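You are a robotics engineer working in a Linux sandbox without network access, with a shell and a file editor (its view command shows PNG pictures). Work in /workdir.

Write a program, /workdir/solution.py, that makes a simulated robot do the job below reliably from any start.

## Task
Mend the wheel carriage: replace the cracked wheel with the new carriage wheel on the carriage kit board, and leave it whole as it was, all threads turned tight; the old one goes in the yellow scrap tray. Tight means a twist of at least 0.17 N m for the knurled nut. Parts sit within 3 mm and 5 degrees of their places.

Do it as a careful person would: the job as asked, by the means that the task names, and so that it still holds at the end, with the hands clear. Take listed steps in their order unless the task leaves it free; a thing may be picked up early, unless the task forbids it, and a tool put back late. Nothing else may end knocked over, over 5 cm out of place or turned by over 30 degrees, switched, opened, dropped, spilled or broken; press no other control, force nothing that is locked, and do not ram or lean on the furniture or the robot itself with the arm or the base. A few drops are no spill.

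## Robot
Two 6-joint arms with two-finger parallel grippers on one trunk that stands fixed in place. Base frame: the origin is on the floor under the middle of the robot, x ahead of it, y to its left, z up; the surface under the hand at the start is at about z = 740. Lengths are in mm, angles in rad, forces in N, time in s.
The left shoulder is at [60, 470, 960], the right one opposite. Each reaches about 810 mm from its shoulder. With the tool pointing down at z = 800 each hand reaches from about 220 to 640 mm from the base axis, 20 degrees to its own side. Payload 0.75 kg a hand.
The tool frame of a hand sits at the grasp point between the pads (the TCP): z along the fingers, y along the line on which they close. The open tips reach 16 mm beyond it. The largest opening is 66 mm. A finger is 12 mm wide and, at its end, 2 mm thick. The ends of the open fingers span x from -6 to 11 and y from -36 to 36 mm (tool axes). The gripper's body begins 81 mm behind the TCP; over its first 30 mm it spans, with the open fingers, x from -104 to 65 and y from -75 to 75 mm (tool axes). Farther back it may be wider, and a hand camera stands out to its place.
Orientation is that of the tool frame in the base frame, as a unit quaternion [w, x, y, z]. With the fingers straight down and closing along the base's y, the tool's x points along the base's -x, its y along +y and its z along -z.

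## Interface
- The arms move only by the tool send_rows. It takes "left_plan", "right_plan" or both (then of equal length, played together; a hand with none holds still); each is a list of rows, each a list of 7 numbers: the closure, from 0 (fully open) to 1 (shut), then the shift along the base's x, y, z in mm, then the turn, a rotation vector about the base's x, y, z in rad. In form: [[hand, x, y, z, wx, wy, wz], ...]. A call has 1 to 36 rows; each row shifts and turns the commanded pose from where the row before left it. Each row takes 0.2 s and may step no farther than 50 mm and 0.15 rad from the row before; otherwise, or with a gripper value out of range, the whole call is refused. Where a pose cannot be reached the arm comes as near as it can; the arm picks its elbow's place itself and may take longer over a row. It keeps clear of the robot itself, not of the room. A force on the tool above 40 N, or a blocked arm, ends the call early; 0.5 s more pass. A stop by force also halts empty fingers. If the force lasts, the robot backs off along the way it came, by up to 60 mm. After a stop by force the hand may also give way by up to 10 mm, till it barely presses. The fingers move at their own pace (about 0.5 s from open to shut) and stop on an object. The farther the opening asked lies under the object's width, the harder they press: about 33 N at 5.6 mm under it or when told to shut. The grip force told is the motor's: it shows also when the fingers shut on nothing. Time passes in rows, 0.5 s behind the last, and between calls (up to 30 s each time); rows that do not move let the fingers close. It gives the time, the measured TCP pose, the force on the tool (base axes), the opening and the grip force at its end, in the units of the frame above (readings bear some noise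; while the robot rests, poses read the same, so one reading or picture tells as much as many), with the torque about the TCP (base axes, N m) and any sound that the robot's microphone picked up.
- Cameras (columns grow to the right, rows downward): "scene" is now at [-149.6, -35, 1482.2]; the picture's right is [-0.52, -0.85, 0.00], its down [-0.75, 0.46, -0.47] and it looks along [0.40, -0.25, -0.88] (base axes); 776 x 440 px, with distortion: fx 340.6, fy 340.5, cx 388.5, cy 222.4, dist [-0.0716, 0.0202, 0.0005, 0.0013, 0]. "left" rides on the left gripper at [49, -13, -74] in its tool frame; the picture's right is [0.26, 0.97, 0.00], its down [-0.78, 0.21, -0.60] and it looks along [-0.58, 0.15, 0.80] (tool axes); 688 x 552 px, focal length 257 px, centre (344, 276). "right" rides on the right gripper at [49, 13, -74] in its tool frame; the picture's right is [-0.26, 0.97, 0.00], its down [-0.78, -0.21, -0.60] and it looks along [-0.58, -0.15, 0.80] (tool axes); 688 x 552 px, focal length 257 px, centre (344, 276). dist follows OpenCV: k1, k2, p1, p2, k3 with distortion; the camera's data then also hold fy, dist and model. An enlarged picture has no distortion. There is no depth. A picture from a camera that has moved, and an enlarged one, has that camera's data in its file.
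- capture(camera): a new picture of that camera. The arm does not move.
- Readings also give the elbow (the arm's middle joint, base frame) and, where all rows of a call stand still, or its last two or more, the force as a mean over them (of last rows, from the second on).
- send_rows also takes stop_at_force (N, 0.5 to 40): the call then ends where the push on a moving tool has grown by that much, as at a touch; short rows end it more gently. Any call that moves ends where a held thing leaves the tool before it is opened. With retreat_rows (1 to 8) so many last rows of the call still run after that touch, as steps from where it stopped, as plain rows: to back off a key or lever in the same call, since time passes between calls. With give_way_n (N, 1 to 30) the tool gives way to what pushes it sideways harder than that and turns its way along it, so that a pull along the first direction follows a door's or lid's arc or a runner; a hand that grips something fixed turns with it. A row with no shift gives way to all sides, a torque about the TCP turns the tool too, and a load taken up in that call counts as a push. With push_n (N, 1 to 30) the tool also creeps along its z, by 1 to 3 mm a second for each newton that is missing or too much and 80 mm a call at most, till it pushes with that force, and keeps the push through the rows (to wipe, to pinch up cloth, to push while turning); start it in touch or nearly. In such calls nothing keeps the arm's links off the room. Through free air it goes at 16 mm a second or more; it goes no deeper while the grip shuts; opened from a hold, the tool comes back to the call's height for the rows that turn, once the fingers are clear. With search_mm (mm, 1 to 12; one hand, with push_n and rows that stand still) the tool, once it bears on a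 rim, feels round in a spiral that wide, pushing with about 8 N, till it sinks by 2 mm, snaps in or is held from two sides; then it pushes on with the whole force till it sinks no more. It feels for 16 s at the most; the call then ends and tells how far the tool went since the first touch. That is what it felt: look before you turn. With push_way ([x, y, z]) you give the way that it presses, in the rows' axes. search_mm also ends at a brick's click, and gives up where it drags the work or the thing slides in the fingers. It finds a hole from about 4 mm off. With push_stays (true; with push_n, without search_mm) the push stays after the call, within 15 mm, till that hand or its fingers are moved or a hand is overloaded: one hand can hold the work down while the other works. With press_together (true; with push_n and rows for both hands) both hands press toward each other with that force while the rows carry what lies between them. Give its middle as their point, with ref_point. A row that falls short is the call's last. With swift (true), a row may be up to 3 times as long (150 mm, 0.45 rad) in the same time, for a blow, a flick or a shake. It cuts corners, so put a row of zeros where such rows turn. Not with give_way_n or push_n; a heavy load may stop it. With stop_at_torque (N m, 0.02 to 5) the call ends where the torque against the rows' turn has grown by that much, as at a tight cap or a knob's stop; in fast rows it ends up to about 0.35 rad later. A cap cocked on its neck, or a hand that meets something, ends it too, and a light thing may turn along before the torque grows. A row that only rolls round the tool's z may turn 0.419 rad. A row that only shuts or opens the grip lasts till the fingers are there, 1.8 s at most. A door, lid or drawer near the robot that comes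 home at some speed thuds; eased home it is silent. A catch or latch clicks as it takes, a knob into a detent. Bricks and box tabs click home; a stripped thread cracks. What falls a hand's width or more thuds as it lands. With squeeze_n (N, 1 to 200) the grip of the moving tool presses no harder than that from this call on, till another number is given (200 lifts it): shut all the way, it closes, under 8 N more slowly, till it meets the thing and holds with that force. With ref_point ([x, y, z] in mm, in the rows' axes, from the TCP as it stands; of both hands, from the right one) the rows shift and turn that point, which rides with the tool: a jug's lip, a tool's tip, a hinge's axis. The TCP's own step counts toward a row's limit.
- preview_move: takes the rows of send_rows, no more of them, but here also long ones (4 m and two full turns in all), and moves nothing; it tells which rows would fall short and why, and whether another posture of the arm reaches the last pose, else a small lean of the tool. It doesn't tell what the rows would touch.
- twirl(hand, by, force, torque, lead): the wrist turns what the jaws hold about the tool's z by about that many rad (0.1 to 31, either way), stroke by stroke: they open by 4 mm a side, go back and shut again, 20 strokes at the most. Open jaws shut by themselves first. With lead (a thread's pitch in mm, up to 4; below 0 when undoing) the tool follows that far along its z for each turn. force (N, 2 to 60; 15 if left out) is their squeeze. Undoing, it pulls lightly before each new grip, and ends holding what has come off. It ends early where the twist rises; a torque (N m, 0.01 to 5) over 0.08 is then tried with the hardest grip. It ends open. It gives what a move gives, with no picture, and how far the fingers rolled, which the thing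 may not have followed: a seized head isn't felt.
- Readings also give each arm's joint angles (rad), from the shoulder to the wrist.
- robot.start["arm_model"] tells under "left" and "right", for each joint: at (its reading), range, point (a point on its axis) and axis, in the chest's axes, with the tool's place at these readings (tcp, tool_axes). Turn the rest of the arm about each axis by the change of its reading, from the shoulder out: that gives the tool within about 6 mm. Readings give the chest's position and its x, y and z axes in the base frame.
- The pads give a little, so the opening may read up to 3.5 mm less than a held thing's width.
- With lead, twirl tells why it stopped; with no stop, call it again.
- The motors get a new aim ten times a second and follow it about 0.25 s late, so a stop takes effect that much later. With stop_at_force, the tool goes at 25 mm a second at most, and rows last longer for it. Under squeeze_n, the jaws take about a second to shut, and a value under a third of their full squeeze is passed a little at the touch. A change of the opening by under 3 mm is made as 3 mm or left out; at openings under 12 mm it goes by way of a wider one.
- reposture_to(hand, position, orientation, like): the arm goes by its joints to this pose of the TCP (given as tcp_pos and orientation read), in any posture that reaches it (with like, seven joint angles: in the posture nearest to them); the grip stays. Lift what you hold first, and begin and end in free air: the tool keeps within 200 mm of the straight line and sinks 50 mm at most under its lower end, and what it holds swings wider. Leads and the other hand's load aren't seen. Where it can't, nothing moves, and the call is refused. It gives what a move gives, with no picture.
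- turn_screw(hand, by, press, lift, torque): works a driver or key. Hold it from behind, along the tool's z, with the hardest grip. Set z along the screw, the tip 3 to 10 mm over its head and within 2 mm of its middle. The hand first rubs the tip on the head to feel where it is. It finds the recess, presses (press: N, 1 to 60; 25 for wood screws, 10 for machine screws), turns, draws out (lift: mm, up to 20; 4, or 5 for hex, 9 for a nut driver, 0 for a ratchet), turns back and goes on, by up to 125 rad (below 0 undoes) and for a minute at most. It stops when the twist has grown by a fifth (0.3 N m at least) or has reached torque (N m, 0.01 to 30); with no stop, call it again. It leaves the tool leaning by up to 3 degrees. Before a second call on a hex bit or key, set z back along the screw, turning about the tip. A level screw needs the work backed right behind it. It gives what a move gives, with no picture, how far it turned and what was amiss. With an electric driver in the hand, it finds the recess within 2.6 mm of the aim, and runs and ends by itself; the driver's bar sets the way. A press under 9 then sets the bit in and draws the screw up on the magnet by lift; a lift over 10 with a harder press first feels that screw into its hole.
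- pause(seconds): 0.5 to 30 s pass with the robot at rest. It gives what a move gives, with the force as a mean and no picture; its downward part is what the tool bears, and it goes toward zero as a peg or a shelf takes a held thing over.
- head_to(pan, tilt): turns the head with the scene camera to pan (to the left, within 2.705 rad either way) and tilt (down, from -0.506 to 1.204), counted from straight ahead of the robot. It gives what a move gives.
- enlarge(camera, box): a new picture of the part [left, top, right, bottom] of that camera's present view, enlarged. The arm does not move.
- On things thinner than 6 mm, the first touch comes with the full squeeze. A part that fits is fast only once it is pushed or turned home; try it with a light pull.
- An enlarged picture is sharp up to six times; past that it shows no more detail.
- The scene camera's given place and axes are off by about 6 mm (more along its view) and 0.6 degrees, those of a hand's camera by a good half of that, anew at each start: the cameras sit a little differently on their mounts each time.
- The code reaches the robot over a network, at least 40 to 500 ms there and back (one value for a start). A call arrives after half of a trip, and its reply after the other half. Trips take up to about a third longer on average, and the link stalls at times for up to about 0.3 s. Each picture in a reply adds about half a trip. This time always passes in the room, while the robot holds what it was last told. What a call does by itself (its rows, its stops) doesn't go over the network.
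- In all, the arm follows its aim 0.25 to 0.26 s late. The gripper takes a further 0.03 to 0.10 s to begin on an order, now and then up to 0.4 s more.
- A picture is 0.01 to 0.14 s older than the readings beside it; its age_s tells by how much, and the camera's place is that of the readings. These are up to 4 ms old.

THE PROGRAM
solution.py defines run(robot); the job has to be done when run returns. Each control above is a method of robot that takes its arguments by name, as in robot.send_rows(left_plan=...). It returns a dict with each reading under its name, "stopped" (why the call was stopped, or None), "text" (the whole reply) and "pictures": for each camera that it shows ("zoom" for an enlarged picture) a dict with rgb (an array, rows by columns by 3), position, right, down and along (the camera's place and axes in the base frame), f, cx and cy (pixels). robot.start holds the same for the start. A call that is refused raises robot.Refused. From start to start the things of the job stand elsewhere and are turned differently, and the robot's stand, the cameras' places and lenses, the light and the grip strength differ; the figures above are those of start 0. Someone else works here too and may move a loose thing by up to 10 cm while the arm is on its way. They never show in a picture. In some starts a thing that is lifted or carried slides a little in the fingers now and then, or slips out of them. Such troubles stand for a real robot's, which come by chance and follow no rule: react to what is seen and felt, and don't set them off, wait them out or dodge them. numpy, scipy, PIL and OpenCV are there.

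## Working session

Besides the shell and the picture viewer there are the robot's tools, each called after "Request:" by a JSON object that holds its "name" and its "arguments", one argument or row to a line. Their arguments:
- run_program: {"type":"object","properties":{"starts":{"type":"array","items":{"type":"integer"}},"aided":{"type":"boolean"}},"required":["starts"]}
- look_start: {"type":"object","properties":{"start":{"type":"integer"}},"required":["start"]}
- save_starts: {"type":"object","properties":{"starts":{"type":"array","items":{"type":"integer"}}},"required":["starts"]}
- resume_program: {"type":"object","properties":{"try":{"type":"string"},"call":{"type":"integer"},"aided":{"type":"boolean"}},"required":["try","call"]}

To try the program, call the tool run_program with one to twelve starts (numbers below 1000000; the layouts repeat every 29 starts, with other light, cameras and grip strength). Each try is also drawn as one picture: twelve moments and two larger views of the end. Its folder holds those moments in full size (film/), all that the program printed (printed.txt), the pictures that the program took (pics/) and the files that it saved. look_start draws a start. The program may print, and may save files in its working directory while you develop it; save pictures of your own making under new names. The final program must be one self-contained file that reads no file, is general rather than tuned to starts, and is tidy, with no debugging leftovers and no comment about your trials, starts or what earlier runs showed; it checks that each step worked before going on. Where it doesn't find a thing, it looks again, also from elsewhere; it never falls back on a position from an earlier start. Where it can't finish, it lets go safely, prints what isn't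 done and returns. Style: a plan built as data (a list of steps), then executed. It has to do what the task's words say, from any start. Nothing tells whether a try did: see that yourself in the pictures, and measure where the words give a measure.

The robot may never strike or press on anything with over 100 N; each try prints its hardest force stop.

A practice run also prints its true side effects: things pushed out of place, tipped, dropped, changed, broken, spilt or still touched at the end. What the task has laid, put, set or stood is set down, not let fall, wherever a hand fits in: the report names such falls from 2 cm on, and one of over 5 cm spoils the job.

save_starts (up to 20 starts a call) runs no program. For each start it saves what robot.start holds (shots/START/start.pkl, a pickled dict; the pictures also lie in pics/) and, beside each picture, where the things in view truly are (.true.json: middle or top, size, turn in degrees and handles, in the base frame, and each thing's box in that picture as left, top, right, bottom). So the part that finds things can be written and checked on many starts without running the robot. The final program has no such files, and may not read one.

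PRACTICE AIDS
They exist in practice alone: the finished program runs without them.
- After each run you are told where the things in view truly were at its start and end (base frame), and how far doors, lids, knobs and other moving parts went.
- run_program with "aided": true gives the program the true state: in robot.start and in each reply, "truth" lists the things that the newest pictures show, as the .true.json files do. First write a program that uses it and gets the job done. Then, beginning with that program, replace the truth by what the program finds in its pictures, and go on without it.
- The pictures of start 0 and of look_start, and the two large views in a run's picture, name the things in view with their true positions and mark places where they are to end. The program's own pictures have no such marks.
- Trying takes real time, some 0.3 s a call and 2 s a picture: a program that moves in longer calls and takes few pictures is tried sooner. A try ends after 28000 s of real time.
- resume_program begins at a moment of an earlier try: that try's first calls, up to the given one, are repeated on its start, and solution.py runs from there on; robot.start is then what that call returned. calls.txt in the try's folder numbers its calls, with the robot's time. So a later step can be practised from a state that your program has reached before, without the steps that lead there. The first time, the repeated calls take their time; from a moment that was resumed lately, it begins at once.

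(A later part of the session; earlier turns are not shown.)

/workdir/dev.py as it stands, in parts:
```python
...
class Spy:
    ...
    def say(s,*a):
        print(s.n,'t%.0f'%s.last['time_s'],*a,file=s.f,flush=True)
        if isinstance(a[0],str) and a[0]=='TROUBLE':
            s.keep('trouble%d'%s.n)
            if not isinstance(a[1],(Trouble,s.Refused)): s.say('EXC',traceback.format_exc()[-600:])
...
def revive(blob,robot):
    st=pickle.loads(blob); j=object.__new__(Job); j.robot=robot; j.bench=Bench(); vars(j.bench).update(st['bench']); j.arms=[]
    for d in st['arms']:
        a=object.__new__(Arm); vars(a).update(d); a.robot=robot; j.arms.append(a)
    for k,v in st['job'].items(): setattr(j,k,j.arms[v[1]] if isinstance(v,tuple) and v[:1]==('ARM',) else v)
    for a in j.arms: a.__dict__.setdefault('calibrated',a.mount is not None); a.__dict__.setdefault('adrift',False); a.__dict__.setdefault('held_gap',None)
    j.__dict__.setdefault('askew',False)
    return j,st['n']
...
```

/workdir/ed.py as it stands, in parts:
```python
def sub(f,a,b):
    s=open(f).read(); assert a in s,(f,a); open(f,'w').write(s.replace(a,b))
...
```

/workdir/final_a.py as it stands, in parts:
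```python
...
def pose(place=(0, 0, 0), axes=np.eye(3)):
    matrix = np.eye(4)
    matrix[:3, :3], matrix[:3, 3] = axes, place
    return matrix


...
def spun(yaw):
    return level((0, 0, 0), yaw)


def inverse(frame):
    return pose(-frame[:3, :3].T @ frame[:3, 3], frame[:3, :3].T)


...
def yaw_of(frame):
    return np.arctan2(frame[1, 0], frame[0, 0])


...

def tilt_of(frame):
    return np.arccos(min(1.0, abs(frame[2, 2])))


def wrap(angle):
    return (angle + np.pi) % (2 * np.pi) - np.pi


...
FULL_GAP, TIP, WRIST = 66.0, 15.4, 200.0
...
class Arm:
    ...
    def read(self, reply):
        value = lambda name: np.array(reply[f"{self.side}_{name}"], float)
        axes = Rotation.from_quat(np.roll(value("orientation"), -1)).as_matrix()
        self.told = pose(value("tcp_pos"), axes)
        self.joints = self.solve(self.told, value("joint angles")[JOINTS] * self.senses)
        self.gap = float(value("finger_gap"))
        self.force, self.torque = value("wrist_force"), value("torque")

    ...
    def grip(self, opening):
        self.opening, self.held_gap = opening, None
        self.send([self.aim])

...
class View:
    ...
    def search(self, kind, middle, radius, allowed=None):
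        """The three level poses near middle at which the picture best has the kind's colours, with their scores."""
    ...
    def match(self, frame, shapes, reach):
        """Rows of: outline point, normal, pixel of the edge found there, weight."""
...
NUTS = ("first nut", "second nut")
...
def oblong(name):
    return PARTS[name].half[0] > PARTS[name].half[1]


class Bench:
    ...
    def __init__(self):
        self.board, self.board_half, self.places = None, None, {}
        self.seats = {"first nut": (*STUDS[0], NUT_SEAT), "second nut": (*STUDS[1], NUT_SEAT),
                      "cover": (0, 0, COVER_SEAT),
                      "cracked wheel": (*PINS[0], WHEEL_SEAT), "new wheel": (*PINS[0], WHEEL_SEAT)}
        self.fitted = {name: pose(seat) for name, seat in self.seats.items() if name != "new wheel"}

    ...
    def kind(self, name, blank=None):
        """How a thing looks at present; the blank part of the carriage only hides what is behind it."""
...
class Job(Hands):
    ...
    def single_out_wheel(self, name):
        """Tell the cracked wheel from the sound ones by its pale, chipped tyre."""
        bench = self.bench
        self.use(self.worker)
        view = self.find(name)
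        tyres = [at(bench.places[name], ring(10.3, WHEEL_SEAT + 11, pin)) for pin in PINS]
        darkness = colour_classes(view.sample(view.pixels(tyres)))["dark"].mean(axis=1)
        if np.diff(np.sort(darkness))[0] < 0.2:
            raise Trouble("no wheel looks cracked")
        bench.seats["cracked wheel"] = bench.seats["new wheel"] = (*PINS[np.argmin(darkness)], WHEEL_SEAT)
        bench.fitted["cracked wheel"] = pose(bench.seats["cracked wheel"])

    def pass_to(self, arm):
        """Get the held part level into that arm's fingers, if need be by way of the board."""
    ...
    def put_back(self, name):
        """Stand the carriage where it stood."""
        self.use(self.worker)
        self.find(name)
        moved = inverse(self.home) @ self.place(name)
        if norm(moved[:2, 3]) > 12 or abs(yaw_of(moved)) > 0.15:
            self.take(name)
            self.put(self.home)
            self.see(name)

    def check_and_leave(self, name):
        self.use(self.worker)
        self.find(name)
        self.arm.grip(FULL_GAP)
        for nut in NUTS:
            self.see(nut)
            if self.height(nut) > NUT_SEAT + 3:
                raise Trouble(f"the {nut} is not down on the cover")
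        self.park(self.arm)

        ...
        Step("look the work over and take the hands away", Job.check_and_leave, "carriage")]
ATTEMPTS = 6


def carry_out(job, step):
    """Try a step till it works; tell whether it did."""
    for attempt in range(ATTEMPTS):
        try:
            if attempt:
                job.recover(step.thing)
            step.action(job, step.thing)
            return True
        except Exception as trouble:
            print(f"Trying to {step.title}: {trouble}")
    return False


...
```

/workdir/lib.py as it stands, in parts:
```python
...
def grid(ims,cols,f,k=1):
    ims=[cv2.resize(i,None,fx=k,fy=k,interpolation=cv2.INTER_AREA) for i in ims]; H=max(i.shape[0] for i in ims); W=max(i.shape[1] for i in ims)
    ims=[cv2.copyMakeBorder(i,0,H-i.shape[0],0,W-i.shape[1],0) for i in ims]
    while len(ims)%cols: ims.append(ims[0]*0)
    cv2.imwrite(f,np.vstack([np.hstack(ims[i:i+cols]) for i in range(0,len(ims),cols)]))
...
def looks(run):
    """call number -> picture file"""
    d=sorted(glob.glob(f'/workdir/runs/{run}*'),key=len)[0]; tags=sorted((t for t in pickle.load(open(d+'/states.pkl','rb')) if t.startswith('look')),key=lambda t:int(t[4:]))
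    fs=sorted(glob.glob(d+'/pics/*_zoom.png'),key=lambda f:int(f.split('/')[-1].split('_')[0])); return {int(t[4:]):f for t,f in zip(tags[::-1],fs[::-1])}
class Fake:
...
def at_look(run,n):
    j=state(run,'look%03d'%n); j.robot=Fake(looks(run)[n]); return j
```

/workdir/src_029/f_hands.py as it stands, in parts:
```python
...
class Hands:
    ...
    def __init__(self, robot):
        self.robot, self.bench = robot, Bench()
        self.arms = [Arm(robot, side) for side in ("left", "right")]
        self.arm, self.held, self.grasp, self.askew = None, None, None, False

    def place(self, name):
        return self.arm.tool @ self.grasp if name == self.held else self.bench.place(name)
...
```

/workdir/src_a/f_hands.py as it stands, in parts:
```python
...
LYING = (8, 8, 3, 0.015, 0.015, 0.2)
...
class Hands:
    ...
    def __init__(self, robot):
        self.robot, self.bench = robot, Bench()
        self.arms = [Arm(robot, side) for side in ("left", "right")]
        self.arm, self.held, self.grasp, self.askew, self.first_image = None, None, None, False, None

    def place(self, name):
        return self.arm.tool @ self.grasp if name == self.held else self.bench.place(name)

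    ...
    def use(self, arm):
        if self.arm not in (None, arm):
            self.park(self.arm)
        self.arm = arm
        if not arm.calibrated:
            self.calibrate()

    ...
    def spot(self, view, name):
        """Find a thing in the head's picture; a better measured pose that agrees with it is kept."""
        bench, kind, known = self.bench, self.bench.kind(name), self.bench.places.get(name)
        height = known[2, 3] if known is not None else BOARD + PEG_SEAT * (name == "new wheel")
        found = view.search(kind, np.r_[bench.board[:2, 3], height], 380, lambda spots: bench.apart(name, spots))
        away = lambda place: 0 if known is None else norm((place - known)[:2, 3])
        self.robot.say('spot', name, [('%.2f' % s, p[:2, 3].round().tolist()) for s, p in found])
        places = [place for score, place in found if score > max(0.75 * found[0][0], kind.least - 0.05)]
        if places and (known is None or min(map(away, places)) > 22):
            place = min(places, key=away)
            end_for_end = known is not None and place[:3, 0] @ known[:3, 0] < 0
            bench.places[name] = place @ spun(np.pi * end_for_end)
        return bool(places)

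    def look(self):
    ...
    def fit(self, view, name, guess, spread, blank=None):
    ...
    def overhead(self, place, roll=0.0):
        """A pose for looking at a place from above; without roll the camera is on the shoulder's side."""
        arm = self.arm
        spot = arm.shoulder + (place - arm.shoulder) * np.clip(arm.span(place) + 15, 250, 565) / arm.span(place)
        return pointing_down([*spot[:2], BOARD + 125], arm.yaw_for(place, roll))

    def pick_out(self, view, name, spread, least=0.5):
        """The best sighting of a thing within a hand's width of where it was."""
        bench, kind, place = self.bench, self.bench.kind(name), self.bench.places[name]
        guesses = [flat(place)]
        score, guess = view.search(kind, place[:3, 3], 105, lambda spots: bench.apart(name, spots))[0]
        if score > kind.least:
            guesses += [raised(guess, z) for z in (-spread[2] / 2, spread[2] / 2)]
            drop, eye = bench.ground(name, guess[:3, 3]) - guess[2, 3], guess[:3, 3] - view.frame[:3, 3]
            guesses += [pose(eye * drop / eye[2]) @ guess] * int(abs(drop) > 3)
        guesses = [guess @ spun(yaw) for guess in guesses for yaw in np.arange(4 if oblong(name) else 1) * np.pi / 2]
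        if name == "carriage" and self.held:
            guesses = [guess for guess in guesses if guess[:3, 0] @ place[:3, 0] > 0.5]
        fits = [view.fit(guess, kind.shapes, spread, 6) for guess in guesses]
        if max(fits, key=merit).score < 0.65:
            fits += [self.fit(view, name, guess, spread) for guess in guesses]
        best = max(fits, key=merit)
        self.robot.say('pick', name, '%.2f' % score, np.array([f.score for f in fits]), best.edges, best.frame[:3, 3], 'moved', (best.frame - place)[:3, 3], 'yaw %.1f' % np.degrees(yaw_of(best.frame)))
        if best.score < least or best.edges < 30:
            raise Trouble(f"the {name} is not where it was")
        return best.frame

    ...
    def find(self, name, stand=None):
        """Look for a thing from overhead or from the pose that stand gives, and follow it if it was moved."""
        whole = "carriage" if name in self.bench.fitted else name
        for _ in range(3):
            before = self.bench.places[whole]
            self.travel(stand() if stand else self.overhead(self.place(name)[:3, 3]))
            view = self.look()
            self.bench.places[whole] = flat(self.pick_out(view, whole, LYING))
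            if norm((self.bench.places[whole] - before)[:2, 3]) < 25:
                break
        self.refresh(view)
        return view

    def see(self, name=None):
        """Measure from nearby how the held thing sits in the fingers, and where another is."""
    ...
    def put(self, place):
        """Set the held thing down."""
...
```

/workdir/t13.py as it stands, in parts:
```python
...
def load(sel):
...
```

```bash
cd /workdir && cat > t43.py <<'E'
# last zoom pictures before each recovery in an unaided run
from lib import *
import sys
ims=[]
for run in sys.argv[2:]:
    d=sorted(glob.glob('runs/'+run+'*'),key=len)[0]; C=[l.split() for l in open(d+'/calls.txt')]
    fs=sorted(glob.glob(d+'/pics/*_zoom.png'),key=lambda f:int(f.split('/')[-1].split('_')[0])); en=[int(c[0]) for c in C if c[3]=='enlarge']; M=dict(zip(en,fs)); last=0
    for i,c in enumerate(C):
        if c[3]=='head_to' and i>5:
            if i-last>12:
                ns=[n for n in en if n<int(c[0])][-int(sys.argv[1]):]; print(run,c[:2],ns,[x[3][:4] for x in C[i-12:i]])
                for n in ns:
                    im=cv2.imread(M[n]); cv2.putText(im,'%s %d'%(run[-3:],n),(10,40),0,1.3,(0,255,255),3); ims.append(im)
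            last=i
grid(ims,int(sys.argv[1]),'v/a.png',0.45)
E
python3 t43.py 3 040_start102 040_start103 040_start109
```

```text
040_start102 ['360', '608.7'] [351, 354, 356] ['send', 'enla', 'send', 'enla', 'send', 'send', 'enla', 'send', 'enla', 'send', 'repo', 'repo']
040_start103 ['413', '712.4'] [388, 396, 404] ['send', 'send', 'send', 'enla', 'send', 'send', 'send', 'send', 'send', 'repo', 'send', 'repo']
040_start109 ['291', '483.9'] [279, 282, 285] ['enla', 'send', 'send', 'enla', 'send', 'send', 'enla', 'send', 'send', 'repo', 'send', 'repo']
040_start109 ['593', '985.4'] [587, 589, 590] ['send', 'send', 'send', 'send', 'enla', 'send', 'enla', 'send', 'enla', 'enla', 'repo', 'repo']
```

View /workdir/v/a.png

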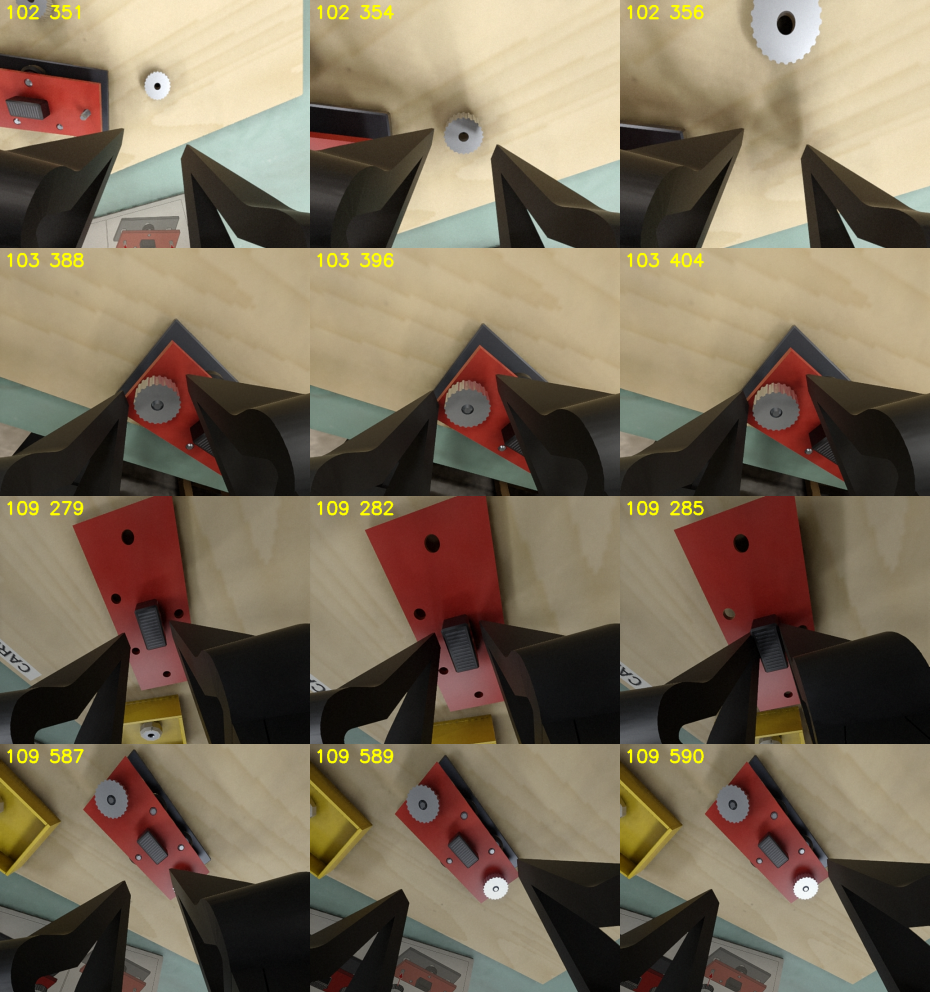

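```bash
cd /workdir && python3 - <<'E'
from ed import *
sub(A,'''def tilt_of(frame):''','''def aligned(frame, other):
    """The pose, turned end for end if that brings it nearer to the other's heading."""
    return frame @ spun(np.pi * (frame[:3, 0] @ other[:3, 0] < 0))


def tilt_of(frame):''')
sub(F,'''            place = min(places, key=away)
            end_for_end = known is not None and place[:3, 0] @ known[:3, 0] < 0
            bench.places[name] = place @ spun(np.pi * end_for_end)
''','''            bench.places[name] = places[0] if known is None else aligned(min(places, key=away), known)
''')
sub(F,'''        if name == "carriage" and self.held:
            guesses''','''        if name in bench.heading_known:
            guesses''')
sub(F,'''        best = max(fits, key=merit)
        self.robot.say('pick\'''','''        best = max(fits, key=merit)
        if oblong(name) and name not in bench.heading_known:
            best = max(best, view.fit(best.frame @ spun(np.pi), kind.shapes, spread, 4), key=merit)
        self.robot.say('pick\'''')
sub(E,'''        self.board, self.board_half, self.places = None, None, {}
''','''        self.board, self.board_half, self.places, self.heading_known = None, None, {}, set()
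''')
sub(G,'''        bench.fitted["cracked wheel"] = pose(bench.seats["cracked wheel"])
''','''        bench.fitted["cracked wheel"] = pose(bench.seats["cracked wheel"])
        bench.heading_known.add(name)
''')
sub(G,'''        moved = inverse(self.home) @ self.place(name)
''','''        home = aligned(self.home, self.place(name))
        moved = inverse(home) @ self.place(name)
''')
sub(G,'self.put(self.home)','self.put(home)')
sub(G,'''    def check_and_leave(self, name):
        self.use(self.worker)
        self.find(name)
        self.arm.grip(FULL_GAP)
        for nut in NUTS:
            self.see(nut)
''','''    def check_and_leave(self, _):
        self.use(self.worker)
        for nut in NUTS:
            self.find(nut)
            self.arm.grip(FULL_GAP)
            self.see(nut)
''')
sub(F,'''        self.arm, self.held, self.grasp, self.askew, self.first_image = None, None, None, False, None
''','''        self.arm, self.held, self.grasp, self.askew = None, None, None, False
        self.first_image, self.viewing_roll = None, 0.0
''')
sub(F,'self.overhead(self.place(name)[:3, 3]))\n            view','self.overhead(self.place(name)[:3, 3], self.viewing_roll))\n            view')
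sub(G,'''ATTEMPTS = 6
''','''VIEWING_ROLLS = (0.0, 0.0, 0.8, -0.8, 1.4, -1.4)
''')
sub(G,'''    """Try a step till it works; tell whether it did."""
    for attempt in range(ATTEMPTS):
        try:
''','''    """Try a step, looking from other sides when it keeps failing; tell whether it worked."""
    for attempt, roll in enumerate(VIEWING_ROLLS):
        job.viewing_roll = roll
        try:
''')
sub('dev.py',"j.__dict__.setdefault('askew',False)","j.__dict__.setdefault('askew',False); j.__dict__.setdefault('viewing_roll',0.0)")
E
sed -n '/def spot/,/return bool/p' src/f_hands.py; python3 fin.py; python3 - <<'E'
import os; os.chdir('/workdir')
from lib import *
import re
# replay recorded carriage / cover picks: does the heading come out right?
bad=n=0
for run in ('038_start22','038_start24'):
    L=looks(run); T=open(f'runs/{run}/dev.txt').read().split('\n'); log={e['n']:e for e in pickle.load(open(f'runs/{run}/log.pkl','rb'))}
    for l in T:
        m=re.match(r'(\d+) t\d+ pick (carriage|cover) ',l)
        if not m or int(m[1]) not in L: continue
        j=at_look(run,int(m[1])); j.robot.say=lambda *a:None
        tr=[x for x in log[int(m[1])].get('truth',[]) if x['name']==('carriage plate' if m[2]=='carriage' else 'carriage cover')]
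        try: f=j.pick_out(j.look(),m[2],LYING)
        except Trouble: print('trouble',l[:60]); continue
        if tr: n+=1; d=np.degrees(wrap(yaw_of(f)-np.radians(tr[0]['yaw']))); bad+=abs(d)>10; print(m[2][:2],'%.0f'%d,end='; ')
print(n,bad)
E
```

```text
    def spot(self, view, name):
        """Find a thing in the head's picture; a better measured pose that agrees with it is kept."""
        bench, kind, known = self.bench, self.bench.kind(name), self.bench.places.get(name)
        height = known[2, 3] if known is not None else BOARD + PEG_SEAT * (name == "new wheel")
        found = view.search(kind, np.r_[bench.board[:2, 3], height], 380, lambda spots: bench.apart(name, spots))
        away = lambda place: 0 if known is None else norm((place - known)[:2, 3])
        self.robot.say('spot', name, [('%.2f' % s, p[:2, 3].round().tolist()) for s, p in found])
        places = [place for score, place in found if score > max(0.75 * found[0][0], kind.least - 0.05)]
        if places and (known is None or min(map(away, places)) > 22):
            bench.places[name] = places[0] if known is None else aligned(min(places, key=away), known)
        return bool(places)
1439 lines; too long: []
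ca 1; ca 1; ca 0; ca 0; ca 0; ca -0; ca -0; ca 0; ca 0; ca -0; co 0; ca -0; ca -0; ca -0; ca -0; ca -0; ca -0; ca -1; ca 0; ca 0; ca 0; ca 0; ca 1; ca 1; ca -2; ca -2; ca -1; ca -1; ca -1; ca -1; ca -1; ca 0; co 0; ca 1; ca -0; ca -0; ca -1; ca 0; ca 179; ca -1; ca -1; ca -1; 42 1
```

```bash
cd /workdir && cat > t44.py <<'E'
from lib import *
import re,sys
for d in sorted(sum((glob.glob('runs/%s_start*'%r) for r in sys.argv[2:]),[])):
    run=d[5:]; L=looks(run); T=open(f'runs/{run}/dev.txt').read().split('\n'); log={e['n']:e for e in pickle.load(open(f'runs/{run}/log.pkl','rb'))}; step=0; out=[]; seen=set()
    for l in T:
        m=re.search(r'=== step (\d+)',l)
        if m: step=int(m[1])
        m=re.match(r'(\d+) t\d+ pick (carriage|cover) ',l)
        if not m or int(m[1]) not in L or (m[2],step) not in eval(sys.argv[1]) or m[1] in seen: continue
        seen.add(m[1])
        j=at_look(run,int(m[1])); j.robot.say=lambda *a:None
        if j.held or (m[2]=='cover' and 'cover' not in j.bench.places): continue
        tr=[x for x in log[int(m[1])].get('truth',[]) if x['name']==('carriage plate' if m[2]=='carriage' else 'carriage cover')]
        v=j.look()
        try: f=j.pick_out(v,m[2],LYING)
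        except Trouble: continue
        sh=j.bench.kind(m[2]).shapes; a=v.fit(f,sh,LYING,4); b=v.fit(f@spun(np.pi),sh,LYING,4)
        if tr: out.append('%s%d:%.0f(%d/%d)'%(m[2][:2],step,np.degrees(wrap(yaw_of(f)-np.radians(tr[0]['yaw']))),a.edges,b.edges))
    print(run,*out,flush=True)
E
python3 t44.py "[('cover',8),('carriage',5)]" 038 & python3 t44.py "[('cover',8),('carriage',5)]" 028 > v/o.txt; wait; cat v/o.txt; grep "pick carriage" runs/038_start24/dev.txt | tail -4 | sed 's/  */ /g' | cut -c1-150
```

```text
038_start10 ca5:1(356/222) co8:1(240/207)
038_start14 ca5:0(367/236) co8:0(211/180)
038_start19 ca5:-0(359/248) co8:0(242/209)
038_start22 ca5:0(373/255) co8:0(234/202)
038_start23 ca5:0(339/213) co8:1(224/189)
038_start24 ca5:-1(350/227) co8:0(231/199)
038_start25 ca5:0(351/243) co8:0(223/191)
038_start26 ca5:0(357/246) co8:1(236/204)
038_start27 ca5:1(363/255) co8:1(238/206)
038_start28 ca5:0(346/231) co8:0(227/194)
028_start0 ca5:-1(364/250) co8:1(235/203)
028_start10 ca5:-0(364/227)
028_start11 ca5:1(350/240) co8:-0(210/176)
028_start12 ca5:1(364/246) co8:0(226/193)
028_start14 ca5:1(359/231) co8:1(233/200) co8:1(192/163)
028_start15 ca5:-0(387/257) co8:0(240/207)
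028_start18 ca5:-0(364/251) co8:-0(243/210)
028_start19 ca5:-1(370/249) co8:-1(239/207)
028_start20 ca5:-1(353/240) co8:-1(223/192)
028_start21 ca5:-0(335/214) co8:-0(234/202)
505 t845 pick carriage 0.59 [0.89 0.06 0.85 0.06 0.87 0.05 0.88 0.07 0.85 0.08 0.88 0.06] 277 [368.93 -51.08 753.95] moved [ 0.19 -0.38 -0.93] yaw -82
583 t944 pick carriage 0.86 [0.9 0.06 0.84 0.06 0.84 0.05 0.9 0.06 0.85 0.06 0.9 0.06] 375 [368.41 -50.3 753.59] moved [ 0.09 0.44 -1.25] yaw -83.3
585 t946 pick carriage 0.84 [0.9 0.04 0.81 0.06 0.81 0.05 0.9 0.05 0.81 0.06 0.89 0.07] 386 [368.28 -50.5 753.41] moved [-0.13 -0.2 -0.18] yaw -83.3
606 t976 pick carriage 0.80 [0.9 0.03 0.82 0.03 0.82 0.03 0.9 0.03 0.83 0.04 0.91 0.03] 370 [367.2 -3.81 753.07] moved [-0.11 0.56 -0.84] yaw -67.3
```

```bash
cd /workdir && python3 fin.py && cp solution.py final_b.py && cp -r src src_b
```

```text
1439 lines; too long: []
```

Request:
{"name": "run_program", "arguments": {
  "starts": [111,112,113,114,115,116,117,118,119,120,121,122]
}}

```text
start 111: the program ran to its end; ended at 1078 s after 587 calls; force stops 0; side effects: none; picture: runs/041_start111/film.png
truly, at the start (base frame, mm): carriage plate middle [367.0, -11.0, 776.0], turned -65.0 degrees; carriage wheel middle [401.0, -190.0, 766.0], turned -88.0 degrees; carriage cover middle [367.0, -11.0, 789.0], turned -65.0 degrees; knurled nut middle [347.0, 33.0, 792.0], turned -65.0 degrees; knurled nut middle [387.0, -54.0, 792.0], turned -65.0 degrees; cracked wheel middle [349.0, -18.0, 772.0], turned -65.0 degrees; yellow scrap tray top [535.0, -126.0, 756.0], turned 135.0 degrees; carriage kit board middle [436.0, -48.0, 752.0], turned -88.0 degrees; scrap tray middle [535.0, -126.0, 765.0], turned 135.0 degrees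; leaflet middle [737.0, -49.0, 873.0], turned -88.0 degrees
truly, at the end (base frame, mm): carriage plate middle [365.0, -11.0, 776.0], turned -66.0 degrees; carriage wheel middle [348.0, -18.0, 772.0], turned -111.0 degrees; carriage cover middle [365.0, -10.0, 789.0], turned -66.0 degrees; knurled nut middle [346.0, 33.0, 792.0], turned 32.0 degrees; knurled nut middle [385.0, -55.0, 792.0], turned 53.0 degrees; cracked wheel middle [534.0, -125.0, 761.0], turned -86.0 degrees; yellow scrap tray top [535.0, -126.0, 756.0], turned 135.0 degrees
The carriage is mended and the cracked wheel lies in the scrap tray.

start 112: the program ran to its end; ended at 1025 s after 613 calls; force stops 0; side effects: none; picture: runs/041_start112/film.png
truly, at the start (base frame, mm): carriage plate middle [379.0, 44.0, 776.0], turned -86.0 degrees; carriage wheel middle [406.0, -160.0, 766.0], turned -91.0 degrees; carriage cover middle [379.0, 44.0, 789.0], turned -86.0 degrees; knurled nut middle [376.0, 92.0, 792.0], turned -86.0 degrees; knurled nut middle [383.0, -3.0, 792.0], turned -86.0 degrees; cracked wheel middle [360.0, 43.0, 772.0], turned -86.0 degrees; yellow scrap tray top [512.0, -113.0, 756.0], turned 148.0 degrees; scrap tray middle [512.0, -113.0, 765.0], turned 148.0 degrees; carriage kit board middle [450.0, -21.0, 752.0], turned -91.0 degrees; leaflet middle [752.0, -133.0, 873.0], turned -102.0 degrees
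truly, at the end (base frame, mm): carriage plate middle [381.0, 44.0, 776.0], turned -86.0 degrees; carriage wheel middle [362.0, 42.0, 772.0], turned -54.0 degrees; carriage cover middle [381.0, 44.0, 789.0], turned -86.0 degrees; knurled nut middle [377.0, 92.0, 792.0], turned 13.0 degrees; knurled nut middle [384.0, -4.0, 792.0], turned -7.0 degrees; cracked wheel middle [508.0, -113.0, 761.0], turned -111.0 degrees; yellow scrap tray top [512.0, -113.0, 756.0], turned 148.0 degrees
The carriage is mended and the cracked wheel lies in the scrap tray.

start 113: the program ran to its end; ended at 972 s after 571 calls; force stops 0; side effects: none; picture: runs/041_start113/film.png
truly, at the start (base frame, mm): carriage plate middle [376.0, -31.0, 776.0], turned -90.0 degrees; carriage wheel middle [359.0, -176.0, 766.0], turned -86.0 degrees; carriage cover middle [376.0, -31.0, 789.0], turned -90.0 degrees; knurled nut middle [376.0, 17.0, 792.0], turned -90.0 degrees; knurled nut middle [376.0, -79.0, 792.0], turned -90.0 degrees; cracked wheel middle [357.0, -31.0, 772.0], turned -90.0 degrees; yellow scrap tray top [477.0, -154.0, 756.0], turned -87.0 degrees; carriage kit board middle [390.0, -34.0, 752.0], turned -86.0 degrees; scrap tray middle [477.0, -154.0, 765.0], turned -87.0 degrees; leaflet middle [724.0, -86.0, 873.0], turned -96.0 degrees
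truly, at the end (base frame, mm): carriage plate middle [378.0, -31.0, 776.0], turned -90.0 degrees; carriage wheel middle [359.0, -31.0, 773.0], turned -18.0 degrees; carriage cover middle [378.0, -31.0, 789.0], turned -91.0 degrees; knurled nut middle [378.0, 17.0, 792.0], turned -11.0 degrees; knurled nut middle [377.0, -79.0, 792.0], turned 0.0 degrees; cracked wheel middle [471.0, -160.0, 761.0], turned -109.0 degrees; yellow scrap tray top [477.0, -154.0, 756.0], turned -87.0 degrees; scrap tray middle [477.0, -154.0, 765.0], turned -87.0 degrees
The carriage is mended and the cracked wheel lies in the scrap tray.

start 114: the program ran to its end; ended at 1004 s after 589 calls; force stops 0; side effects: none; picture: runs/041_start114/film.png
truly, at the start (base frame, mm): carriage plate middle [463.0, 62.0, 776.0], turned -45.0 degrees; carriage wheel middle [377.0, -184.0, 766.0], turned -89.0 degrees; carriage cover middle [463.0, 62.0, 789.0], turned -45.0 degrees; knurled nut middle [429.0, 96.0, 792.0], turned -45.0 degrees; knurled nut middle [497.0, 29.0, 792.0], turned -45.0 degrees; cracked wheel middle [450.0, 49.0, 772.0], turned -45.0 degrees; yellow scrap tray top [429.0, -95.0, 756.0], turned 23.0 degrees; scrap tray middle [429.0, -95.0, 765.0], turned 23.0 degrees; carriage kit board middle [414.0, -44.0, 752.0], turned -89.0 degrees; leaflet middle [706.0, -41.0, 873.0], turned -90.0 degrees
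truly, at the end (base frame, mm): carriage plate middle [463.0, 63.0, 776.0], turned -45.0 degrees; carriage wheel middle [461.0, 90.0, 772.0], turned -45.0 degrees; carriage wheel middle [490.0, 62.0, 772.0], turned -46.0 degrees; carriage wheel middle [449.0, 50.0, 772.0], turned -11.0 degrees; carriage cover middle [463.0, 63.0, 789.0], turned -45.0 degrees; knurled nut middle [429.0, 97.0, 792.0], turned 31.0 degrees; knurled nut middle [496.0, 29.0, 792.0], turned 65.0 degrees; cracked wheel middle [429.0, -91.0, 761.0], turned -56.0 degrees; yellow scrap tray top [430.0, -98.0, 756.0], turned 23.0 degrees; scrap tray middle [430.0, -98.0, 765.0], turned 23.0 degrees
The carriage is mended and the cracked wheel lies in the scrap tray.

start 115: the program ran to its end; ended at 1073 s after 566 calls; force stops 0; side effects: none; picture: runs/041_start115/film.png
truly, at the start (base frame, mm): carriage plate middle [389.0, -55.0, 776.0], turned -123.0 degrees; carriage wheel middle [415.0, -48.0, 772.0], turned -123.0 degrees; carriage wheel middle [393.0, -82.0, 772.0], turned -123.0 degrees; carriage wheel middle [362.0, -151.0, 766.0], turned -88.0 degrees; carriage cover middle [389.0, -55.0, 789.0], turned -123.0 degrees; knurled nut middle [415.0, -15.0, 792.0], turned -123.0 degrees; knurled nut middle [363.0, -96.0, 792.0], turned -123.0 degrees; cracked wheel middle [373.0, -45.0, 772.0], turned -123.0 degrees; yellow scrap tray top [425.0, -244.0, 756.0], turned -88.0 degrees; carriage kit board middle [398.0, -10.0, 752.0], turned -88.0 degrees; scrap tray middle [425.0, -244.0, 765.0], turned -88.0 degrees; leaflet middle [724.0, -24.0, 873.0], turned -86.0 degrees
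truly, at the end (base frame, mm): carriage plate middle [387.0, -55.0, 776.0], turned -123.0 degrees; carriage wheel middle [413.0, -48.0, 772.0], turned -123.0 degrees; carriage wheel middle [391.0, -82.0, 772.0], turned -123.0 degrees; carriage wheel middle [371.0, -45.0, 773.0], turned -107.0 degrees; carriage cover middle [387.0, -55.0, 789.0], turned -123.0 degrees; knurled nut middle [413.0, -15.0, 792.0], turned -31.0 degrees; knurled nut middle [361.0, -96.0, 792.0], turned -14.0 degrees; cracked wheel middle [418.0, -249.0, 761.0], turned -150.0 degrees; yellow scrap tray top [425.0, -244.0, 756.0], turned -88.0 degrees; scrap tray middle [425.0, -244.0, 765.0], turned -88.0 degrees
The carriage is mended and the cracked wheel lies in the scrap tray.

start 116: the program ran to its end; ended at 983 s after 570 calls; force stops 0; side effects: none; picture: runs/041_start116/film.png
truly, at the start (base frame, mm): carriage plate middle [438.0, -22.0, 776.0], turned -51.0 degrees; carriage wheel middle [378.0, -207.0, 766.0], turned -88.0 degrees; carriage cover middle [438.0, -22.0, 789.0], turned -51.0 degrees; knurled nut middle [408.0, 16.0, 792.0], turned -51.0 degrees; knurled nut middle [468.0, -59.0, 792.0], turned -51.0 degrees; cracked wheel middle [423.0, -33.0, 772.0], turned -51.0 degrees; yellow scrap tray top [368.0, -298.0, 756.0], turned -124.0 degrees; scrap tray middle [368.0, -298.0, 765.0], turned -124.0 degrees; carriage kit board middle [412.0, -65.0, 752.0], turned -88.0 degrees; microfibre cloth middle [605.0, -609.0, 762.0], its own corners [[598.0, -582.0, 741.0], [566.0, -686.0, 741.0], [697.0, -631.0, 741.0], [665.0, -501.0, 741.0]], 21% lying open; leaflet middle [725.0, 0.0, 873.0], turned -90.0 degrees
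truly, at the end (base frame, mm): carriage plate middle [441.0, -19.0, 776.0], turned -51.0 degrees; carriage wheel middle [426.0, -30.0, 773.0], turned -69.0 degrees; carriage cover middle [441.0, -19.0, 789.0], turned -51.0 degrees; knurled nut middle [411.0, 19.0, 792.0], turned 37.0 degrees; knurled nut middle [471.0, -56.0, 792.0], turned 62.0 degrees; cracked wheel middle [361.0, -301.0, 761.0], turned -72.0 degrees; yellow scrap tray top [368.0, -298.0, 756.0], turned -124.0 degrees; scrap tray middle [368.0, -298.0, 765.0], turned -124.0 degrees; carriage kit board middle [412.0, -65.0, 752.0], turned -88.0 degrees
The carriage is mended and the cracked wheel lies in the scrap tray.

start 117: the program ran to its end; ended at 1100 s after 655 calls; force stops 0; side effects: none; picture: runs/041_start117/film.png
truly, at the start (base frame, mm): carriage plate middle [435.0, 78.0, 776.0], turned -114.0 degrees; carriage wheel middle [470.0, -133.0, 766.0], turned -86.0 degrees; carriage cover middle [435.0, 78.0, 789.0], turned -114.0 degrees; knurled nut middle [455.0, 122.0, 792.0], turned -114.0 degrees; knurled nut middle [416.0, 34.0, 792.0], turned -114.0 degrees; cracked wheel middle [418.0, 86.0, 772.0], turned -114.0 degrees; yellow scrap tray top [536.0, -224.0, 756.0], turned -86.0 degrees; scrap tray middle [536.0, -224.0, 765.0], turned -86.0 degrees; carriage kit board middle [501.0, 10.0, 752.0], turned -86.0 degrees
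truly, at the end (base frame, mm): carriage plate middle [433.0, 80.0, 776.0], turned -114.0 degrees; carriage wheel middle [416.0, 87.0, 772.0], turned 31.0 degrees; carriage cover middle [433.0, 80.0, 789.0], turned -114.0 degrees; knurled nut middle [453.0, 124.0, 792.0], turned 57.0 degrees; knurled nut middle [414.0, 36.0, 792.0], turned -1.0 degrees; cracked wheel middle [532.0, -225.0, 761.0], turned -156.0 degrees; yellow scrap tray top [536.0, -224.0, 756.0], turned -86.0 degrees; scrap tray middle [536.0, -224.0, 765.0], turned -86.0 degrees; solder station middle [8.0, -740.0, 918.0], turned 90.0 degrees
The carriage is mended and the cracked wheel lies in the scrap tray.

start 118: the program ran to its end; ended at 968 s after 608 calls; force stops 0; side effects: none; picture: runs/041_start118/film.png
truly, at the start (base frame, mm): carriage plate middle [373.0, 8.0, 776.0], turned -110.0 degrees; carriage wheel middle [366.0, -149.0, 766.0], turned -88.0 degrees; carriage cover middle [373.0, 8.0, 789.0], turned -110.0 degrees; knurled nut middle [389.0, 54.0, 792.0], turned -110.0 degrees; knurled nut middle [356.0, -37.0, 792.0], turned -110.0 degrees; cracked wheel middle [355.0, 15.0, 772.0], turned -110.0 degrees; yellow scrap tray top [352.0, -234.0, 756.0], turned -62.0 degrees; scrap tray middle [352.0, -234.0, 765.0], turned -62.0 degrees; carriage kit board middle [402.0, -8.0, 752.0], turned -88.0 degrees; leaflet middle [711.0, -74.0, 873.0], turned -80.0 degrees
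truly, at the end (base frame, mm): carriage plate middle [373.0, 2.0, 776.0], turned -110.0 degrees; carriage wheel middle [397.0, 15.0, 772.0], turned -110.0 degrees; carriage wheel middle [383.0, -22.0, 772.0], turned -111.0 degrees; carriage wheel middle [355.0, 9.0, 773.0], turned -149.0 degrees; carriage cover middle [373.0, 3.0, 789.0], turned -110.0 degrees; knurled nut middle [389.0, 48.0, 792.0], turned -12.0 degrees; knurled nut middle [357.0, -43.0, 792.0], turned -39.0 degrees; cracked wheel middle [355.0, -233.0, 761.0], turned -131.0 degrees; yellow scrap tray top [353.0, -234.0, 756.0], turned -62.0 degrees; scrap tray middle [353.0, -234.0, 765.0], turned -62.0 degrees
Trying to put the cracked wheel in the scrap tray: what the fingers held has slipped
The carriage is mended and the cracked wheel lies in the scrap tray.

start 119: the program ran to its end; ended at 2661 s after 1580 calls; force stops 0; side effects: none; picture: runs/041_start119/film.png
truly, at the start (base frame, mm): carriage plate middle [426.0, 53.0, 776.0], turned -79.0 degrees; carriage wheel middle [374.0, -171.0, 766.0], turned -90.0 degrees; carriage cover middle [426.0, 53.0, 789.0], turned -79.0 degrees; knurled nut middle [417.0, 100.0, 792.0], turned -79.0 degrees; knurled nut middle [436.0, 6.0, 792.0], turned -79.0 degrees; cracked wheel middle [408.0, 49.0, 772.0], turned -79.0 degrees; yellow scrap tray top [283.0, -137.0, 756.0], turned -80.0 degrees; carriage kit board middle [414.0, -31.0, 752.0], turned -90.0 degrees; scrap tray middle [283.0, -137.0, 765.0], turned -80.0 degrees; leaflet middle [676.0, -143.0, 873.0], turned -90.0 degrees
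truly, at the end (base frame, mm): carriage plate middle [391.0, 55.0, 776.0], turned -59.0 degrees; carriage wheel middle [375.0, 46.0, 772.0], turned -158.0 degrees; carriage cover middle [392.0, 55.0, 789.0], turned -59.0 degrees; knurled nut middle [366.0, 96.0, 792.0], turned -7.0 degrees; knurled nut middle [416.0, 15.0, 792.0], turned -79.0 degrees; cracked wheel middle [281.0, -133.0, 761.0], turned -73.0 degrees; yellow scrap tray top [284.0, -138.0, 756.0], turned -80.0 degrees; scrap tray middle [284.0, -138.0, 765.0], turned -80.0 degrees
Trying to put the cover back: what the fingers held has slipped
Trying to put the cover back: the cover is not where it should be
Trying to put the second nut back: the second nut is not where it was
Trying to put the second nut back: the second nut does not run down
Trying to tighten the second nut: the second nut does not bear 0.2 N m
Trying to tighten the second nut: the second nut does not bear 0.2 N m
Trying to tighten the second nut: the second nut does not bear 0.2 N m
Trying to tighten the second nut: the second nut does not bear 0.2 N m
Trying to tighten the second nut: the second nut does not bear 0.2 N m
Trying to tighten the second nut: the second nut does not bear 0.2 N m
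Not done: tighten the second nut; stand the carriage where it stood; look the work over and take the hands away

start 120: the program ran to its end; ended at 1140 s after 538 calls; force stops 1, the hardest at 40 N; side effects: none; picture: runs/041_start120/film.png
truly, at the start (base frame, mm): carriage plate middle [391.0, 8.0, 776.0], turned -97.0 degrees; carriage wheel middle [423.0, -231.0, 766.0], turned -87.0 degrees; carriage cover middle [391.0, 8.0, 789.0], turned -97.0 degrees; knurled nut middle [397.0, 56.0, 792.0], turned -97.0 degrees; knurled nut middle [385.0, -40.0, 792.0], turned -97.0 degrees; cracked wheel middle [372.0, 10.0, 772.0], turned -97.0 degrees; yellow scrap tray top [342.0, -153.0, 756.0], turned -90.0 degrees; scrap tray middle [342.0, -153.0, 765.0], turned -90.0 degrees; carriage kit board middle [454.0, -89.0, 752.0], turned -87.0 degrees; leaflet middle [767.0, -25.0, 873.0], turned -102.0 degrees
truly, at the end (base frame, mm): carriage plate middle [369.0, 53.0, 776.0], turned -100.0 degrees; carriage wheel middle [390.0, 70.0, 772.0], turned -100.0 degrees; carriage wheel middle [384.0, 31.0, 772.0], turned -100.0 degrees; carriage wheel middle [423.0, -231.0, 766.0], turned -87.0 degrees; carriage cover middle [484.0, 146.0, 762.0], turned -54.0 degrees; knurled nut middle [380.0, 163.0, 759.0], turned -140.0 degrees; knurled nut middle [461.0, 73.0, 759.0], turned -129.0 degrees; cracked wheel middle [331.0, 186.0, 764.0], turned 132.0 degrees; yellow scrap tray top [342.0, -153.0, 756.0], turned -90.0 degrees; scrap tray middle [342.0, -153.0, 765.0], turned -90.0 degrees; carriage kit board middle [454.0, -89.0, 752.0], turned -87.0 degrees
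Trying to put the cracked wheel in the scrap tray: what the fingers held has slipped
Trying to put the cracked wheel in the scrap tray: the left arm was stopped: stopped in row 5 (left hand): the force on the tool passed its limit at 40 N (the readings are from after the stop); the commanded pose is now the measured one
Trying to put the cracked wheel in the scrap tray: the cracked wheel is not where it should be
Trying to put the cracked wheel in the scrap tray: the cracked wheel is not where it was
Trying to put the cracked wheel in the scrap tray: the cracked wheel is not in the tray
Trying to put the cracked wheel in the scrap tray: the cracked wheel is not where it was
Not done: put the cracked wheel in the scrap tray; fit the new wheel; put the cover back; put the first nut back; tighten the first nut; put the second nut back; tighten the second nut; stand the carriage where it stood; look the work over and take the hands away

start 121: the program ran to its end; ended at 1030 s after 626 calls; force stops 0; side effects: none; picture: runs/041_start121/film.png
truly, at the start (base frame, mm): carriage plate middle [465.0, 54.0, 776.0], turned -105.0 degrees; carriage wheel middle [413.0, -188.0, 766.0], turned -90.0 degrees; carriage cover middle [465.0, 54.0, 789.0], turned -105.0 degrees; knurled nut middle [477.0, 101.0, 792.0], turned -105.0 degrees; knurled nut middle [452.0, 8.0, 792.0], turned -105.0 degrees; cracked wheel middle [446.0, 59.0, 772.0], turned -105.0 degrees; yellow scrap tray top [538.0, -92.0, 756.0], turned 48.0 degrees; carriage kit board middle [454.0, -48.0, 752.0], turned -90.0 degrees; scrap tray middle [538.0, -92.0, 765.0], turned 48.0 degrees
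truly, at the end (base frame, mm): carriage plate middle [464.0, 53.0, 776.0], turned -105.0 degrees; carriage wheel middle [446.0, 58.0, 772.0], turned -18.0 degrees; carriage cover middle [464.0, 53.0, 789.0], turned -105.0 degrees; knurled nut middle [477.0, 100.0, 792.0], turned -38.0 degrees; knurled nut middle [451.0, 7.0, 792.0], turned -15.0 degrees; cracked wheel middle [532.0, -96.0, 761.0], turned -136.0 degrees; yellow scrap tray top [539.0, -92.0, 756.0], turned 48.0 degrees
The carriage is mended and the cracked wheel lies in the scrap tray.

start 122: the program ran to its end; ended at 1435 s after 755 calls; force stops 0; side effects: none; picture: runs/041_start122/film.png
truly, at the start (base frame, mm): carriage plate middle [463.0, 82.0, 776.0], turned -116.0 degrees; carriage wheel middle [369.0, -190.0, 766.0], turned -90.0 degrees; carriage cover middle [463.0, 82.0, 789.0], turned -116.0 degrees; knurled nut middle [484.0, 125.0, 792.0], turned -116.0 degrees; knurled nut middle [442.0, 39.0, 792.0], turned -116.0 degrees; cracked wheel middle [446.0, 90.0, 772.0], turned -116.0 degrees; yellow scrap tray top [454.0, -213.0, 756.0], turned -98.0 degrees; carriage kit board middle [409.0, -50.0, 752.0], turned -90.0 degrees; scrap tray middle [454.0, -213.0, 765.0], turned -98.0 degrees
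truly, at the end (base frame, mm): carriage plate middle [465.0, 80.0, 776.0], turned -116.0 degrees; carriage wheel middle [448.0, 88.0, 772.0], turned -168.0 degrees; carriage cover middle [465.0, 80.0, 789.0], turned -116.0 degrees; knurled nut middle [486.0, 123.0, 792.0], turned -47.0 degrees; knurled nut middle [445.0, 37.0, 792.0], turned -64.0 degrees; cracked wheel middle [452.0, -216.0, 761.0], turned -121.0 degrees; yellow scrap tray top [454.0, -213.0, 756.0], turned -98.0 degrees; scrap tray middle [454.0, -213.0, 765.0], turned -98.0 degrees
Trying to put the cracked wheel in the scrap tray: the cracked wheel is not where it should be
The carriage is mended and the cracked wheel lies in the scrap tray.
```

```bash
cd /workdir && python3 t43.py 4 041_start118 041_start120 041_start122
```

```text
041_start118 ['237', '403.1'] [223, 225, 228, 230] ['enla', 'send', 'send', 'enla', 'send', 'enla', 'send', 'send', 'send', 'repo', 'send', 'repo']
041_start120 ['262', '458.9'] [246, 250, 252, 258] ['enla', 'send', 'enla', 'send', 'send', 'send', 'send', 'send', 'enla', 'send', 'repo', 'repo']
041_start120 ['351', '676.1'] [340, 342, 345, 348] ['send', 'enla', 'send', 'enla', 'repo', 'send', 'enla', 'repo', 'send', 'enla', 'repo', 'repo']
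041_start120 ['438', '889.0'] [428, 430, 433, 435] ['enla', 'send', 'enla', 'send', 'enla', 'repo', 'send', 'enla', 'send', 'enla', 'repo', 'repo']
041_start122 ['257', '474.8'] [246, 248, 250, 253] ['send', 'enla', 'send', 'enla', 'send', 'enla', 'send', 'send', 'enla', 'repo', 'send', 'repo']
```

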